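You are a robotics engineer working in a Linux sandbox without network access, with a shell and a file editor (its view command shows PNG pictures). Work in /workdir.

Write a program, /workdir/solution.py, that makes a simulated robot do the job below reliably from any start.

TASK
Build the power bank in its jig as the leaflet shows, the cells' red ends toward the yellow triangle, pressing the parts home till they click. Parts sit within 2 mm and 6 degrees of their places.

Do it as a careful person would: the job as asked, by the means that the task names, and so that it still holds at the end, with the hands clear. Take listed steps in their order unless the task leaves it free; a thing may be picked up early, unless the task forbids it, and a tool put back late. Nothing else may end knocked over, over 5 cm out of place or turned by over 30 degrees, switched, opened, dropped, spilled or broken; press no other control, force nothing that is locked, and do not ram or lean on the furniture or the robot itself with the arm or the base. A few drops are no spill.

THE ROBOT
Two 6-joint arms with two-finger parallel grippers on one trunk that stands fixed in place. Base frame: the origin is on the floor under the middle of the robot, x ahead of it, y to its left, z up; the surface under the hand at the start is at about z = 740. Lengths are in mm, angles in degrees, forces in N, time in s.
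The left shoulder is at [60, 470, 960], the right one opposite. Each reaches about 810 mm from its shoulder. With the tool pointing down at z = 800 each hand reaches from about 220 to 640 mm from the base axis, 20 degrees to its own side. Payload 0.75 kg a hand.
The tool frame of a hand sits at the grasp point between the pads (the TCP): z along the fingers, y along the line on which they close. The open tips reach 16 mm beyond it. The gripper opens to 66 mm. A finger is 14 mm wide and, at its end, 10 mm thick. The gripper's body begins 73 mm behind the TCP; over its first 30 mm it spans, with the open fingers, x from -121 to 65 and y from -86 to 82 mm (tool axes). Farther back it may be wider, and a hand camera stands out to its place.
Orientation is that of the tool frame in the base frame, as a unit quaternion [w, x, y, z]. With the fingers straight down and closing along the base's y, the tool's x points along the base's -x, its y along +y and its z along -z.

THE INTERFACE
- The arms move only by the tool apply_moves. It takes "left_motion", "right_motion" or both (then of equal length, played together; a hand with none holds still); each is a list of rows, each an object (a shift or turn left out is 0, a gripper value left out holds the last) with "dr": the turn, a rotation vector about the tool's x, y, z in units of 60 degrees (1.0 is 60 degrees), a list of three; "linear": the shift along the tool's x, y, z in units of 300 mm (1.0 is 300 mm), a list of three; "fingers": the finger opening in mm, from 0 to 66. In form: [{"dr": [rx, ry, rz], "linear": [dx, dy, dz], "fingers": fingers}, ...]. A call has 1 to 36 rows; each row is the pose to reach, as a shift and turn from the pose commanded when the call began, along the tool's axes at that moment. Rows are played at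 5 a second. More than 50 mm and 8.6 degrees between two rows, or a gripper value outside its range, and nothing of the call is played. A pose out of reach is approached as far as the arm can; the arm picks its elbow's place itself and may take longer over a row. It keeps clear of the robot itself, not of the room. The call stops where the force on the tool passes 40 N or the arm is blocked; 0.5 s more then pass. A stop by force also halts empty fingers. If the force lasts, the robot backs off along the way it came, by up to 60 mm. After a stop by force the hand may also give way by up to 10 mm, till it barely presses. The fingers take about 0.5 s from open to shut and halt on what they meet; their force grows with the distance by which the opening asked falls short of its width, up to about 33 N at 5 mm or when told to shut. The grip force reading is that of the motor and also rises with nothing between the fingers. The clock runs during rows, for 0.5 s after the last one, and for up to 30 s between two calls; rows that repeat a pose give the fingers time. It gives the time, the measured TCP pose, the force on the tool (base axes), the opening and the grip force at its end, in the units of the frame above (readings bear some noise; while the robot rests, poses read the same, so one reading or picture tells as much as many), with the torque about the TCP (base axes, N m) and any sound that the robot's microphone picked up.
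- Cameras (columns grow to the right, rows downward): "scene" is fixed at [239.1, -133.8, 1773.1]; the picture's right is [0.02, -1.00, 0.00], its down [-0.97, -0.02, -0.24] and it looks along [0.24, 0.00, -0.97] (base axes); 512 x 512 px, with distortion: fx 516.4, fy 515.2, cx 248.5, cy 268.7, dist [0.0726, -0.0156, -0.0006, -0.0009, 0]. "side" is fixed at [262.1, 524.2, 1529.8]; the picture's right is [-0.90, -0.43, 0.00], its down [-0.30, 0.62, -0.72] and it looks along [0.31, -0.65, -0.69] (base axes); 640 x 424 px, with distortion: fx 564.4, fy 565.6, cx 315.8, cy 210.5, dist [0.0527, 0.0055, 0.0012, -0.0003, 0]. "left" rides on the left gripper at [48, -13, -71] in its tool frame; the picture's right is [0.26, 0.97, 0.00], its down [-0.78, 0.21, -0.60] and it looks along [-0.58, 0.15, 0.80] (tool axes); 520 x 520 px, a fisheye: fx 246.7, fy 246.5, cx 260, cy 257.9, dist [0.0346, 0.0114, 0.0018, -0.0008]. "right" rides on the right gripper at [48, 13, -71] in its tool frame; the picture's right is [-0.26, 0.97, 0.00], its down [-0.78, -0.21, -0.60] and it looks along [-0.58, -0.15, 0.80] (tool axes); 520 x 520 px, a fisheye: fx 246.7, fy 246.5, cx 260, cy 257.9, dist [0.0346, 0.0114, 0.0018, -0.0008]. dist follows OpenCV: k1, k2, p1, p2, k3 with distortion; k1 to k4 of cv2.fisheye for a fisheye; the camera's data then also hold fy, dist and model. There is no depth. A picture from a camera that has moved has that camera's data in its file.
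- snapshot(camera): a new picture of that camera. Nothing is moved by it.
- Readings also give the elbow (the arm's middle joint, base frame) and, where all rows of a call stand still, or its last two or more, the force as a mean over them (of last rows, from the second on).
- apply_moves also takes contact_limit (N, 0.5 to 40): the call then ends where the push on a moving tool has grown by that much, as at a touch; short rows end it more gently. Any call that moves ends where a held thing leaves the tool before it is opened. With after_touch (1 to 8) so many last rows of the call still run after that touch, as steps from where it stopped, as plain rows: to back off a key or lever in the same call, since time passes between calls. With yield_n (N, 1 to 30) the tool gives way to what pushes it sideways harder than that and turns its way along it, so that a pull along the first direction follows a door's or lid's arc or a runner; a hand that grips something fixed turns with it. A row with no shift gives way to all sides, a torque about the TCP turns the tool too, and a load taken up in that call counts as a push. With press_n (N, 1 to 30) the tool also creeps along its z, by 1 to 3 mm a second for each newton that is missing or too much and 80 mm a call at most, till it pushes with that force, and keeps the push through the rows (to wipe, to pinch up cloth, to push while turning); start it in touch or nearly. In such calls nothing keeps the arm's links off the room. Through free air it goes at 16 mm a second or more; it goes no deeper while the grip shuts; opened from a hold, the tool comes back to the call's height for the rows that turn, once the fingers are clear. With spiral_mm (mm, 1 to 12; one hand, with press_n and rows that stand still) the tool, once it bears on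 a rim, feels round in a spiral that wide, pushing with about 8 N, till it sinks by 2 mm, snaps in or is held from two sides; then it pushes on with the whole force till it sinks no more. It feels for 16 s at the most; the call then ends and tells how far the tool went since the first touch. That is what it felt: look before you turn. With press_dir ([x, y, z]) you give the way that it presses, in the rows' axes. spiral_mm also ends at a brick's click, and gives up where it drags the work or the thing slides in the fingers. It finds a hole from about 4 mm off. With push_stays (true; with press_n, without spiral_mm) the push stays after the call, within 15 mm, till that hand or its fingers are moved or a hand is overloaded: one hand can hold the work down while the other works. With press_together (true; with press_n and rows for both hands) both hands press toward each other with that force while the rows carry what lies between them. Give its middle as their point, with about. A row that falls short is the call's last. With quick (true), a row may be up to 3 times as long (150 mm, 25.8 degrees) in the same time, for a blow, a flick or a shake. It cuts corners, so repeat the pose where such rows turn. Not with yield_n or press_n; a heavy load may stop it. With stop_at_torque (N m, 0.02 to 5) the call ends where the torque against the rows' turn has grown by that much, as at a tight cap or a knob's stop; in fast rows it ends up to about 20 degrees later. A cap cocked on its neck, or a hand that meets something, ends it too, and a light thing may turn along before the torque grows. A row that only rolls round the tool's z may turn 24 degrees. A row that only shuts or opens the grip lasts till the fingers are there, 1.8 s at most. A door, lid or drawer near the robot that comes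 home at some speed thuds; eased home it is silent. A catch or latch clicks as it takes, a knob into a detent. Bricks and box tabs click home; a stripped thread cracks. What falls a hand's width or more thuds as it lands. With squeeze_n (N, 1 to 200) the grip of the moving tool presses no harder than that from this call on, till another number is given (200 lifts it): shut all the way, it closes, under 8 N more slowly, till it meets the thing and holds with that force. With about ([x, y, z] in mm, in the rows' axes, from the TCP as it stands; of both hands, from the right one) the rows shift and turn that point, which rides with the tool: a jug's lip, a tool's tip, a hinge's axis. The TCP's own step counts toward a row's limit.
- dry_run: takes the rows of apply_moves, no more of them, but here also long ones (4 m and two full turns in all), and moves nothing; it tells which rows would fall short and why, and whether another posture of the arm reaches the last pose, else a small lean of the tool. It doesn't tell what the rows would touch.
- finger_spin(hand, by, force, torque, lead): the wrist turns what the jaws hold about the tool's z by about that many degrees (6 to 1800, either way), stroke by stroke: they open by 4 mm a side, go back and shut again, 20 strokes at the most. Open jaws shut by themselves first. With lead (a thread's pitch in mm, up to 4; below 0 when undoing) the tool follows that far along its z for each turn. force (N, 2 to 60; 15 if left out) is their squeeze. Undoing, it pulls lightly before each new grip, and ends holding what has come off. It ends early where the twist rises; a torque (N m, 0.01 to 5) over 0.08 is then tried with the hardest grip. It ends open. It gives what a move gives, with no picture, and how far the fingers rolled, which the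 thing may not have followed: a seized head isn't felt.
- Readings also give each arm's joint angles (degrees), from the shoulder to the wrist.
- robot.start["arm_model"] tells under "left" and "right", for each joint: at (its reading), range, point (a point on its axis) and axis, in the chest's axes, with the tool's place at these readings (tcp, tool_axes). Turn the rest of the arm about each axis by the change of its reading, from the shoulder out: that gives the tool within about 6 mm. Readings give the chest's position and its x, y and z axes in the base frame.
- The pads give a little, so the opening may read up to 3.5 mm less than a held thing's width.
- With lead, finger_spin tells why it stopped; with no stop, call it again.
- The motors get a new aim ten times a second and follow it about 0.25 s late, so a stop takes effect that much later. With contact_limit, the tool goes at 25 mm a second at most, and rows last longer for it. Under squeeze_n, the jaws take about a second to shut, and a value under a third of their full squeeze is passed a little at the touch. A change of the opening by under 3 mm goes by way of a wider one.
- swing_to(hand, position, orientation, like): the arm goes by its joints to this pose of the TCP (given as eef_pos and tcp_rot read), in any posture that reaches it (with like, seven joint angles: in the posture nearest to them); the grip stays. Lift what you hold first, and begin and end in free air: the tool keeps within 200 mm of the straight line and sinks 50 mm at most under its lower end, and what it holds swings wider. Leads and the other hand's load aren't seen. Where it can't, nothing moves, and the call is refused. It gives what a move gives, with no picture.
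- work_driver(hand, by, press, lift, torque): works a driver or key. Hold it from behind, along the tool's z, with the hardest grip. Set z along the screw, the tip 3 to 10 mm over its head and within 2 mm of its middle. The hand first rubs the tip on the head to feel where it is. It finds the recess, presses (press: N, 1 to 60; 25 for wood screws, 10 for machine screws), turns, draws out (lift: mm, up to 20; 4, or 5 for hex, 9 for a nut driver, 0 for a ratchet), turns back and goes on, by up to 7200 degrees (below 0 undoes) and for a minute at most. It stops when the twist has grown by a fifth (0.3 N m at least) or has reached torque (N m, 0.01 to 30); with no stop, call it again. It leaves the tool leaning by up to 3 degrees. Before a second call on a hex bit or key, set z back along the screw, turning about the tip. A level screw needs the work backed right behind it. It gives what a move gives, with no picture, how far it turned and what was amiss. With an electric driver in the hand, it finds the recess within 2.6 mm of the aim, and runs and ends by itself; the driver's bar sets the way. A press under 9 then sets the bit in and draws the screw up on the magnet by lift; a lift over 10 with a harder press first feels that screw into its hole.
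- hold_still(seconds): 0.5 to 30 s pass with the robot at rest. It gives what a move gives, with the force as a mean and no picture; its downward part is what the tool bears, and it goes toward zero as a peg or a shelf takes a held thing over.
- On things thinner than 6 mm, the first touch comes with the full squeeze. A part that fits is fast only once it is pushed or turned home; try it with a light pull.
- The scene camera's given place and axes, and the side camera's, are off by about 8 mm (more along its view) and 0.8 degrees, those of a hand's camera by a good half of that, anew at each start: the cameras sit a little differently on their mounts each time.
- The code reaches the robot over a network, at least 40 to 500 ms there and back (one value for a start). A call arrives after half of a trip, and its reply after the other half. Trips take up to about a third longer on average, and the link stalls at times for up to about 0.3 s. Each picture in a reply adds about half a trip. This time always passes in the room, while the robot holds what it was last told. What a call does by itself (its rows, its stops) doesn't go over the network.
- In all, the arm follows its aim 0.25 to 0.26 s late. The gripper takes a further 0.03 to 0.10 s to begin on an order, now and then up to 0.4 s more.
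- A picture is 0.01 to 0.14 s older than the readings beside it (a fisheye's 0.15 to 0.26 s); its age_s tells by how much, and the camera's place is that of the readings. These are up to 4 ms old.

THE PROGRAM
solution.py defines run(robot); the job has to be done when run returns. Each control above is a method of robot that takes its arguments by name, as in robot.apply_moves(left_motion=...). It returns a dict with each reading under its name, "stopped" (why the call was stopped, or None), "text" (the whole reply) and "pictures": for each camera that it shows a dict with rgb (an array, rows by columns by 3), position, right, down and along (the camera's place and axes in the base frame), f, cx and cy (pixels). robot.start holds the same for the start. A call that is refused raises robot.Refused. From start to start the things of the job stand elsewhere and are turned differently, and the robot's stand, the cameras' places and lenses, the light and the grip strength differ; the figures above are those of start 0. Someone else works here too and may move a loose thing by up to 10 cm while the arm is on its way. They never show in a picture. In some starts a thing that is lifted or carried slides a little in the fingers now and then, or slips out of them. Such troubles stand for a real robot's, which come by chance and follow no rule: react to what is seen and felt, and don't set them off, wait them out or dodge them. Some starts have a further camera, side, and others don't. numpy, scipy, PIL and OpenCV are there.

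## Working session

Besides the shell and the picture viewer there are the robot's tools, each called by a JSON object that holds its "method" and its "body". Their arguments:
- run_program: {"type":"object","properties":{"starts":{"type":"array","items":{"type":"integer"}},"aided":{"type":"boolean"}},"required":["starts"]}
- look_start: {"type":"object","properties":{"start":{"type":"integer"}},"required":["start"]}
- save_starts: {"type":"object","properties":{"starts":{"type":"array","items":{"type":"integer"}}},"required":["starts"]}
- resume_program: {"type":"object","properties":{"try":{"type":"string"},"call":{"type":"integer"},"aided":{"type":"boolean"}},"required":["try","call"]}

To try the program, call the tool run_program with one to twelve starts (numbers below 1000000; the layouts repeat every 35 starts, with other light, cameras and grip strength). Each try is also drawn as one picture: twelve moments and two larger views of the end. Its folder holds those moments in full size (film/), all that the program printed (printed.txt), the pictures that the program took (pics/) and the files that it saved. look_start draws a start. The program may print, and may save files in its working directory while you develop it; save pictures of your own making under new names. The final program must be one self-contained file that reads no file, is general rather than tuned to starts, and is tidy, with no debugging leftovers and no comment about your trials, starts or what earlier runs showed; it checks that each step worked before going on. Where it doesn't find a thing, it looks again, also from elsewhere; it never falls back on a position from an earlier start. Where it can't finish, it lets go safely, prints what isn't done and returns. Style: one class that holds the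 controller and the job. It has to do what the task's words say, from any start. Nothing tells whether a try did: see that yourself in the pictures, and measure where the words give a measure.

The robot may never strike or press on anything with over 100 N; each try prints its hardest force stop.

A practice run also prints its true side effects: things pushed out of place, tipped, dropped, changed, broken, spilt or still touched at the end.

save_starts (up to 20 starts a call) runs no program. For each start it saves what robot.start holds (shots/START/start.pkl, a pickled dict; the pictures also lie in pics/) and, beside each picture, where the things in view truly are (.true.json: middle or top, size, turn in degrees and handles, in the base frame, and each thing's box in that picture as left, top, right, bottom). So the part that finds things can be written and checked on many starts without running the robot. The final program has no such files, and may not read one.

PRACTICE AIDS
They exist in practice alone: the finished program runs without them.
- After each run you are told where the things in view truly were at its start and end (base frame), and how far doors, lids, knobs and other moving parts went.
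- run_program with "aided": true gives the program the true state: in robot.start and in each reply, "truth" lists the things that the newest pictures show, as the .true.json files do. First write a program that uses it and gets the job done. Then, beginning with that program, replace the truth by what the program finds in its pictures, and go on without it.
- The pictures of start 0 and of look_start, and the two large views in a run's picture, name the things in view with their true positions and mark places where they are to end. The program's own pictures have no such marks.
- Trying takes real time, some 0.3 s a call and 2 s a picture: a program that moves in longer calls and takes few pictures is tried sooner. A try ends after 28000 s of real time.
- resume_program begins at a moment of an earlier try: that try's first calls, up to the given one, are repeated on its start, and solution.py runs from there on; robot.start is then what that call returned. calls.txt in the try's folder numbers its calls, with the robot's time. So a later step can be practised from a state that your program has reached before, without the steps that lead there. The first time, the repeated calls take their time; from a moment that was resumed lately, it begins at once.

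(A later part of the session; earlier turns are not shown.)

View /workdir/v/a.png

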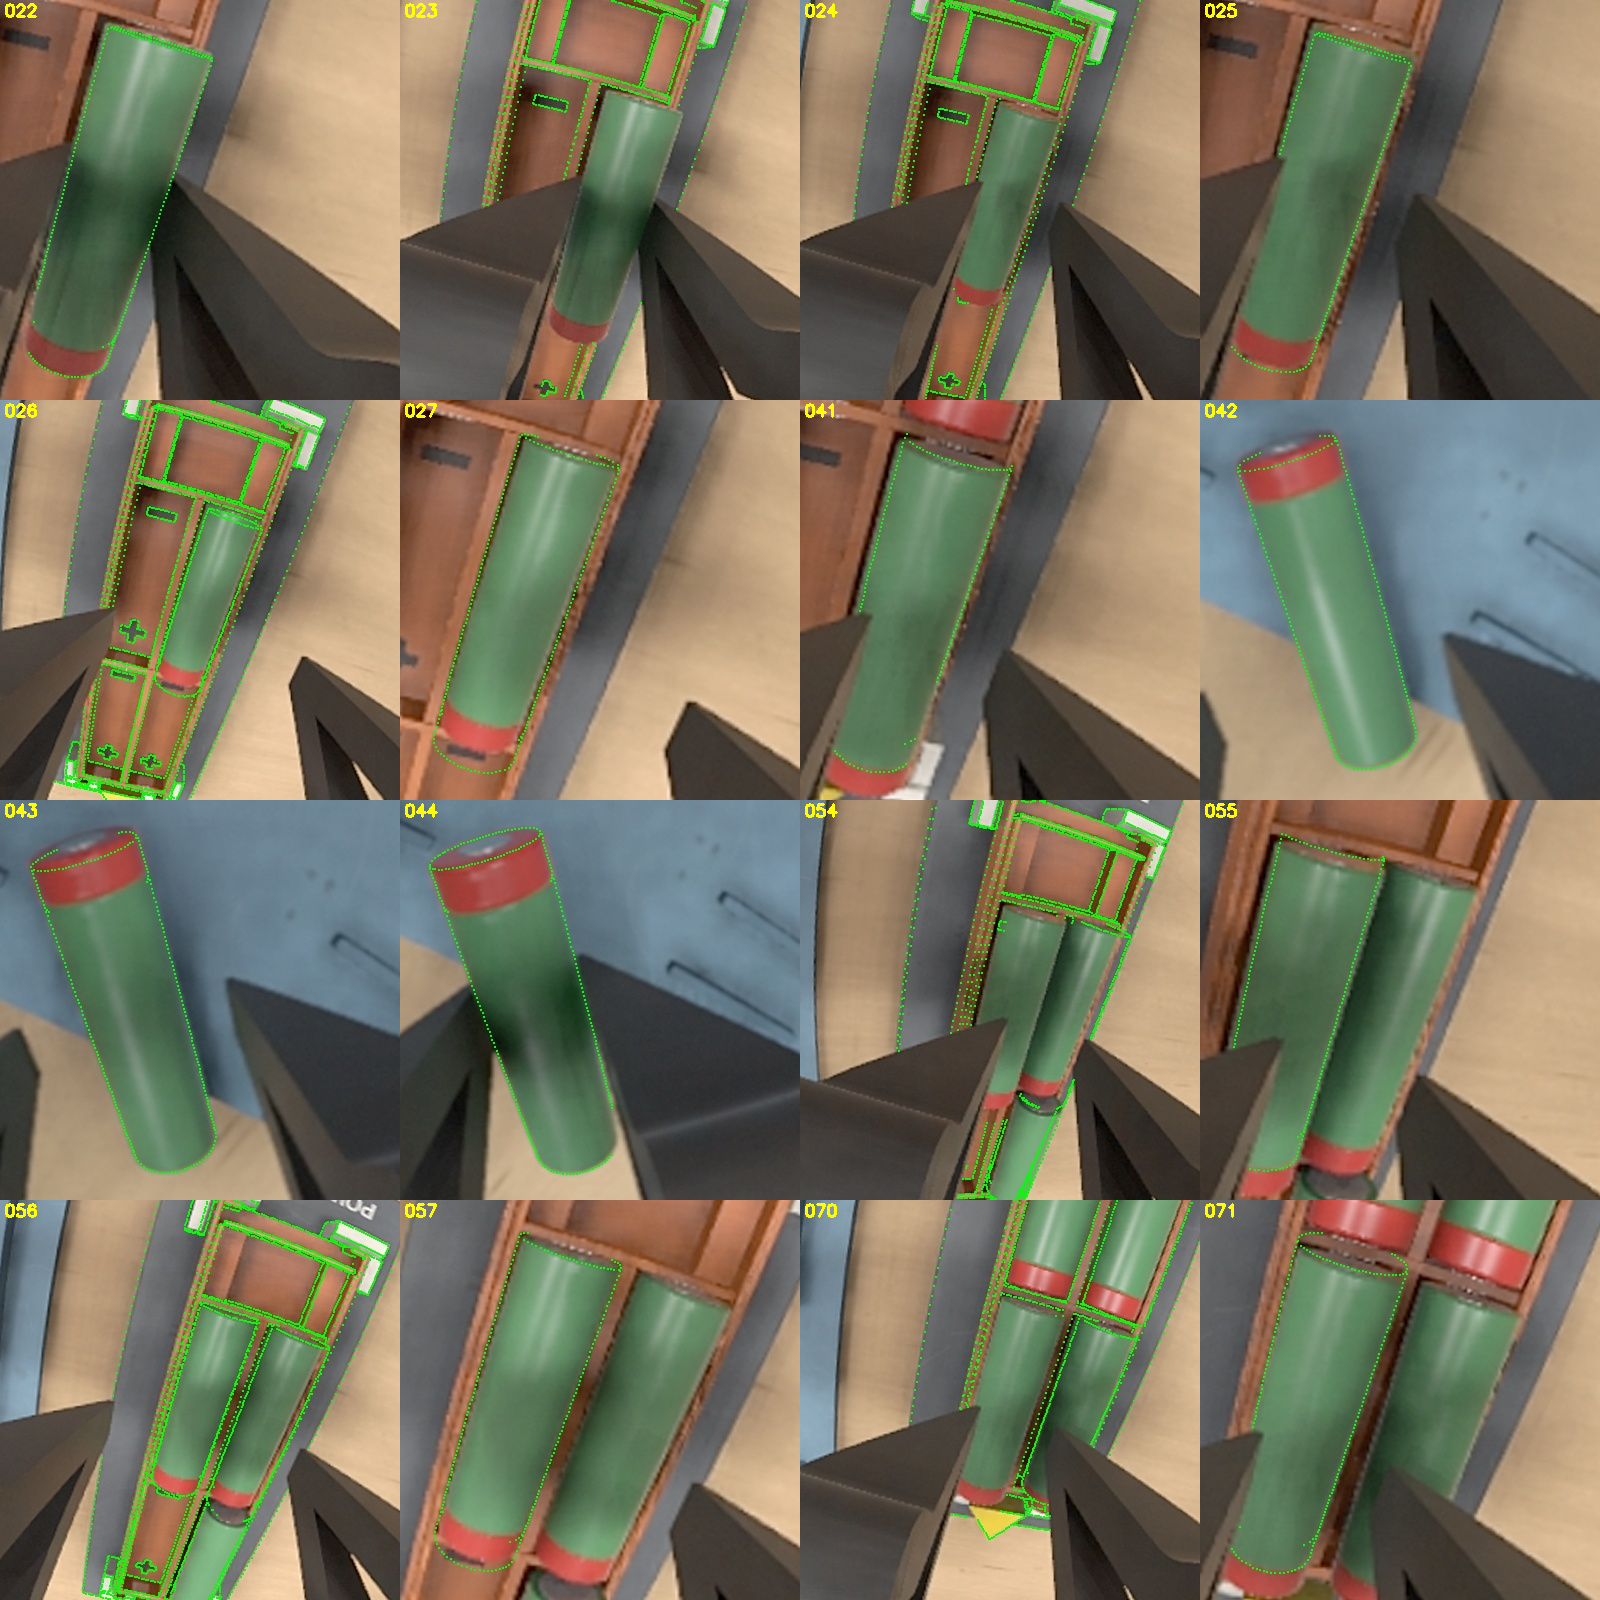

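```bash
cd /workdir; ls -la . src lib; wc -l src/*
```

```text
.:
total 108
drwxr-xr-x 10 agent agent 4096 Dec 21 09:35 .
drwxr-xr-x 22 root  root  4096 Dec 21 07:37 ..
drwxr-xr-x  2 agent agent 4096 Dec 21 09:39 __pycache__
-rw-r--r--  1 agent agent  801 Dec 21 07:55 an1.py
-rw-r--r--  1 agent agent  980 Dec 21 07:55 an2.py
-rw-r--r--  1 agent agent  586 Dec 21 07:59 an3.py
-rw-r--r--  1 agent agent 1841 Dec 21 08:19 an4.py
-rw-r--r--  1 agent agent  275 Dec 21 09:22 fv.py
drwxr-xr-x  3 agent agent 4096 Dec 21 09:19 lib
-rw-r--r--  1 agent agent 8907 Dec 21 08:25 meas.pkl
-rw-r--r--  1 agent agent 3304 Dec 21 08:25 meas.py
drwxr-xr-x  2 agent agent 4096 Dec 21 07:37 pics
-rw-r--r--  1 agent agent  783 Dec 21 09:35 plantest.py
-rwxr-xr-x  1 agent agent   62 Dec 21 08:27 py
drwxr-xr-x 25 agent agent 4096 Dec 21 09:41 runs
-rw-r--r--  1 agent agent 2988 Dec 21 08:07 sfm.py
drwxr-xr-x 37 agent agent 4096 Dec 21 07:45 shots
-rw-r--r--  1 agent agent  485 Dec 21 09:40 solution.py
drwxr-xr-x  2 agent agent 4096 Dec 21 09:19 src
drwxr-xr-x  3 agent agent 4096 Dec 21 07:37 start0
-rw-r--r--  1 agent agent  978 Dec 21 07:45 tab.py
-rw-r--r--  1 agent agent  843 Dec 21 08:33 tab2.py
-rw-r--r--  1 agent agent  766 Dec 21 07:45 tools_montage.py
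drwxr-xr-x  2 agent agent 4096 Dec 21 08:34 v

lib:
total 52
drwxr-xr-x  3 agent agent 4096 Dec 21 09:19 .
drwxr-xr-x 10 agent agent 4096 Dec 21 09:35 ..
drwxr-xr-x  2 agent agent 4096 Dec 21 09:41 __pycache__
-rw-r--r--  1 agent agent 1927 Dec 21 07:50 base.py
-rw-r--r--  1 agent agent 1318 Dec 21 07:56 ctl.py
-rw-r--r--  1 agent agent 2235 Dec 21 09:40 dev.py
-rw-r--r--  1 agent agent 1404 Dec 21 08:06 dv.py
-rw-r--r--  1 agent agent 5999 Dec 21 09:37 exp.py
-rw-r--r--  1 agent agent  998 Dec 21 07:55 kin.py
-rw-r--r--  1 agent agent 1664 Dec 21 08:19 ortho.py
-rw-r--r--  1 agent agent 1017 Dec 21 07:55 plot.py
-rw-r--r--  1 agent agent 3998 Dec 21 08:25 pm.py

src:
total 88
drwxr-xr-x  2 agent agent  4096 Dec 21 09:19 .
drwxr-xr-x 10 agent agent  4096 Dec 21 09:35 ..
-rw-r--r--  1 agent agent  2230 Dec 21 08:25 a_head.py
-rw-r--r--  1 agent agent  2466 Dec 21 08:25 b_solids.py
-rw-r--r--  1 agent agent  4910 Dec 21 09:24 c_models.py
-rw-r--r--  1 agent agent 12717 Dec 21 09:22 d_vision.py
-rw-r--r--  1 agent agent  3781 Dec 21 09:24 e_arms.py
-rw-r--r--  1 agent agent  5825 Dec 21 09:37 f_grips.py
-rw-r--r--  1 agent agent  8764 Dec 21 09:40 h_control.py
-rw-r--r--  1 agent agent  5074 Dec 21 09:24 i_sight.py
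-rw-r--r--  1 agent agent  5616 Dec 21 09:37 j_plan.py
-rw-r--r--  1 agent agent  4191 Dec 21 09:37 k_job.py
   78 src/a_head.py
   57 src/b_solids.py
   84 src/c_models.py
  241 src/d_vision.py
   75 src/e_arms.py
   99 src/f_grips.py
  178 src/h_control.py
   97 src/i_sight.py
   92 src/j_plan.py
   87 src/k_job.py
 1088 total
```

```bash
cd /workdir; cat src/a_head* src/b_solids* src/c_models*
```

```text
"""Builds the power bank in its jig.

Every part is described by a few convex solids. Their edges are fitted to the
pictures of the hand cameras, which gives the place of a part, its seat in the
fingers and the place of the jig. The same fits calibrate the arms. The joints'
friction is compensated in joint space.

Lengths are in mm; poses are 4 x 4 matrices; angles are in radians unless a
function says otherwise.
"""
from itertools import product
from types import SimpleNamespace as Record

import cv2
import numpy as np
from scipy.spatial import ConvexHull

cv2.setNumThreads(1)

DEG = np.pi / 180
UP = np.array([0.0, 0.0, 1.0])
TABLE = 740.0


# ---------------------------------------------------------------- rigid poses

def shift(x=0.0, y=0.0, z=0.0):
    pose = np.eye(4)
    pose[:3, 3] = x, y, z
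    return pose


def twist(step):
    """The pose that turns by the rotation vector step[3:] and shifts by step[:3]."""
    pose = shift(*step[:3])
    pose[:3, :3] = cv2.Rodrigues(np.array(step[3:], float))[0]
    return pose


def turn(x=0.0, y=0.0, z=0.0):
    """The pose that turns by a rotation vector given in degrees."""
    return twist([0, 0, 0, x * DEG, y * DEG, z * DEG])


def untwist(pose):
    rot = pose[:3, :3]
    axis = np.array([rot[2, 1] - rot[1, 2], rot[0, 2] - rot[2, 0], rot[1, 0] - rot[0, 1]]) / 2
    sine, cosine = np.linalg.norm(axis), (np.trace(rot) - 1) / 2
    if cosine < -0.99:
        return np.r_[pose[:3, 3], cv2.Rodrigues(rot)[0].ravel()]
    return np.r_[pose[:3, 3], axis * np.arctan2(sine, cosine) / max(sine, 1e-12)]


def inverse(pose):
    result = np.eye(4)
    result[:3, :3] = pose[:3, :3].T
    result[:3, 3] = -pose[:3, :3].T @ pose[:3, 3]
    return result


def apply(pose, points):
    return np.asarray(points, float) @ pose[:3, :3].T + pose[:3, 3]


def unit(vectors):
    return vectors / np.maximum(np.linalg.norm(vectors, axis=-1, keepdims=True), 1e-12)


def heading(pose):
    """The direction of a pose's x axis on the table, in degrees."""
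    return np.arctan2(pose[1, 0], pose[0, 0]) / DEG


def spread(*sigmas):
    """Standard deviations of three shifts in mm and three turns in degrees."""
    return np.array(sigmas, float) * [1, 1, 1, DEG, DEG, DEG]


# --------------------------------------------------------------------- solids

def box(x0, x1, y0, y1, z0, z1):
    return np.array(list(product((x0, x1), (y0, y1), (z0, z1))), float)


def slab(length, width, z0, z1, radius=0.0):
    """A centred block whose upright edges may be rounded."""
    if not radius:
        return box(-length / 2, length / 2, -width / 2, width / 2, z0, z1)
    return np.array([(sx * (length / 2 - radius + radius * np.cos(a)),
                      sy * (width / 2 - radius + radius * np.sin(a)), z)
                     for sx, sy, z in product((1, -1), (1, -1), (z0, z1))
                     for a in np.linspace(0, np.pi / 2, 5)])


def rod(*rings, axis=2, at=(0, 0, 0)):
    """A solid of revolution from rings, each a radius and a place along the axis."""
    angles = np.arange(20) * np.pi / 10
    points = np.array([(1.008 * r * np.cos(a), 1.008 * r * np.sin(a), z)
                       for r, z in rings for a in angles])
    return np.roll(points, axis + 1, axis=1) + at


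def mirrored(points, *axes):
    copies = [np.array(points, float)]
    for axis in axes:
        copies += [copy * np.where(np.arange(3) == axis, -1, 1) for copy in copies]
    return copies


def shape(*groups):
    """Faces and edges of convex solids; a group is a colour followed by corner lists."""
    planes, colours, starts, edges, solids = [], [], [], [], []
    for colour, *members in groups:
        for corners in members:
            hull = ConvexHull(corners)
            faces = []
            for plane in hull.equations:
                if not any(np.abs(plane - face).max() < 1e-5 for face in faces):
                    faces.append(plane)
            faces = np.array(faces)
            lies_on = np.abs(corners @ faces[:, :3].T + faces[:, 3]) < 1e-5
            shared = lies_on.T.astype(int) @ lies_on
            for i, j in zip(*np.nonzero(np.triu(shared >= 2, 1))):
                ends = corners[lies_on[:, i] & lies_on[:, j]]
                edges.append([ends[0], ends[-1], faces[i, :3], faces[j, :3]])
            starts.append(len(planes))
            planes += list(faces)
            colours += [colour] * len(faces)
            solids.append(corners)
    corners = np.vstack(solids)
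    return Record(planes=np.array(planes, np.float32), colours=np.array(colours, float),
                  starts=np.array(starts), edges=np.array(edges), solids=solids,
                  low=corners.min(0), high=corners.max(0))


# --------------------------------------------------------------------- models
# A part's origin is its middle; built in, its x axis points to the jig's triangle.

WOOD, BLUE, ORANGE, RUST = (205, 165, 115), (85, 125, 155), (190, 100, 55), (150, 75, 45)
SLATE, GREY, WHITE, BLACK = (72, 78, 88), (92, 93, 95), (215, 210, 198), (42, 41, 42)
YELLOW, GREEN, RED, NAVY = (205, 170, 35), (70, 135, 70), (200, 40, 35), (40, 65, 130)
SILVER, SKY = (175, 175, 178), (140, 170, 190)


def part_shape(height, *groups):
    """A shape whose solids are given from its underside up."""
    return shape(*[(colour, *[solid - (0, 0, height / 2) for solid in solids]) for colour, *solids in groups])


def jig_shape():
    end = np.vstack([box(88.4, 94.4, 12.4, 30.4, 12.5, 23.7), box(90.25, 94.4, 12.4, 30.4, 26.5, 26.5)[::2]])
    side = np.vstack([box(76.4, 88.4, 24.4, 30.4, 12.5, 23.7), box(76.4, 88.4, 26.25, 30.4, 26.5, 26.5)[::2]])
    triangle = np.array([(x, y, z) for x, y in ((96, 12), (96, -12), (112.9, 0)) for z in (12.5, 25.4)])
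    return shape((SLATE, slab(226.6, 82.8, 0, 12.5)), (GREY, slab(167.6, 31.6, 12.5, 19.4)),
                 (WHITE, *mirrored(end, 0, 1), *mirrored(side, 0, 1)), (YELLOW, triangle))


def cradles_shape():
    rails = [slab(39, 1.4, 5, 9) + (x, y + side, 0) for x, y, side in product((-8, -106), (-48, -107.5), (-10, 10))]
    rails += [slab(1.4, 20.5, 5, 9) + (x + side, -107, 0) for x, side in product((120.5, 67), (-4.8, 4.8))]
    stands = [slab(length, width, 5, 13) + (x, y, 0) for x, y, length, width in (
        (-52, 108, 150, 30), (-52, 28, 150, 30), (100, 108, 12, 24), (100, 50, 7, 12), (100, -40, 9, 14))]
    return shape((SLATE, *rails, *stands))


def lower_shell_shape():
    ribs = [box(x0, x1, -20.6, 20.6, 2, 11.7)
            for x0, x1 in ((-81.55, -80.4), (-57.95, -56.1), (9.95, 12.36), (78.5, 81.46))]
    signs = [sign + (x, 0, 0) for x in (0, 68.5)
             for mark in (box(-48, -45, 6, 16, 2, 2.05), box(-1, 2, 6, 16, 2, 2.05), box(-4.5, 5.5, 9.5, 12.5, 2, 2.05))
             for sign in mirrored(mark, 1)]
    return part_shape(
        13.4, (RUST, slab(175.8, 45.2, 0, 2), *mirrored(box(-80.4, -57.95, 13, 20.6, 2, 7.7), 1)),
        (ORANGE, *mirrored(box(-87.9, 87.9, 22.6, 23.9, 0, 11.2), 1), *mirrored(box(-80, 80, 20.6, 21.8, 2, 13.4), 1),
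         *mirrored(box(86.4, 87.9, 17.5, 22.6, 2, 11.2), 0, 1), *ribs, box(-56.1, 78.5, -1.45, 1.45, 2, 11.1)),
        (BLACK, *signs))


def upper_shell_shape():
    roof = [box(*extent, 8.8, 10.8) for extent in (
        (-87.9, -75.5, -23.9, 23.9), (-62.8, 87.9, -23.9, 23.9), (-75.5, -62.8, 17.2, 23.9),
        (-75.5, -62.8, -7, -3.5), (-75.5, -62.8, -23.9, -17), (-75.5, -74.3, -17, -7), (-64.1, -62.8, -17, -7))]
    return part_shape(10.8, (ORANGE, *roof, *mirrored(box(-87.9, 87.9, 22.4, 23.9, 0, 8.8), 1),
                             *mirrored(box(86.4, 87.9, 17.4, 22.4, 0, 8.8), 0, 1)))


def panel_shape(colour, *marks):
    return part_shape(18.6, (colour, slab(6, 33.9, 0, 18.6), slab(1.6, 38.7, 0, 18.6)), *marks)


def finger_shapes(side):
    """The wedge of a finger and the bulk behind it, with the tip on the closing plane."""
    wedge = np.vstack([box(-5, 5, 0, 1.5, 16, 16)[::2], box(-22.7, 14.85, 4.9, 23.6, -34, -34)[::2]])
    bulk = [box(-26, 17, 4.9, 27.5, -75, -34), rod((9.5, 5), (9.5, 27.5), axis=1, at=(15.5, 0, -49))]
    return [shape((BLACK, *[solid * (1, side, 1) + (4, 0, 0) for solid in solids])) for solids in ([wedge], bulk)]


FINGERS = {side: finger_shapes(side) for side in (1, -1)}
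DESK = shape((WOOD, box(100, 1300, -1500, 1500, TABLE - 40, TABLE)))
BACKDROP = shape(((150, 145, 135), box(-3000, 3000, -3000, 3000, 100, 200)))
JIG = jig_shape()
TRAY = shape((BLUE, slab(299.2, 279.2, 0, 5, 8)))
CRADLES = cradles_shape()
LOWER_SHELL = lower_shell_shape()
UPPER_SHELL = upper_shell_shape()
CELL = shape((GREEN, rod((9, -32.3), (9, 25), axis=0)), (RED, rod((9, 25), (9, 32.3), axis=0)))
CHARGE_BOARD = part_shape(
    5, (NAVY, slab(22, 40, 0, 1.6)), (SILVER, rod((2.2, 1.6), (2.2, 5), at=(0, -12, 0))),
    (BLACK, *mirrored(box(6.1, 7.15, -4.3, 18, 1.6, 1.9), 0), box(-7.15, 7.15, -4.3, -3.2, 1.6, 1.9),
     box(-7.15, 7.15, 16.9, 18, 1.6, 1.9)))
BUTTON = part_shape(15, (BLACK, rod((4.5, 0), (4.5, 14.2), (3.8, 15))))
INDICATOR = part_shape(9.6, (WHITE, slab(12, 20, 0, 9)), (BLACK, slab(10.2, 18.1, 9, 9.05)),
                       (SKY, *[box(-3.6, 3.6, y - 1.5, y + 1.5, 9.05, 9.1) for y in (-6.3, -2.1, 2.1, 6.3)]))
TORCH_PANEL = panel_shape(WHITE, (YELLOW, *[box(3, 3.1, y - 3, y + 3, 6.3, 12.3) for y in (-10, 0, 10)]))
PORT_PANEL = panel_shape(BLACK, (SILVER, box(-3.1, -3, 0, 14.2, 5.6, 12.6), box(-3.1, -3, -13.4, -3.6, 6.9, 11.3)),
                         (NAVY, box(-3.15, -3.1, 1.2, 13, 6.8, 11.4)), (BLACK, box(-3.15, -3.1, -12.2, -4.8, 8.1, 10.1)))
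WINDOW = part_shape(3, (BLACK, slab(17, 25, 1.8, 3, 2), slab(12, 20, 0, 1.8)))
```

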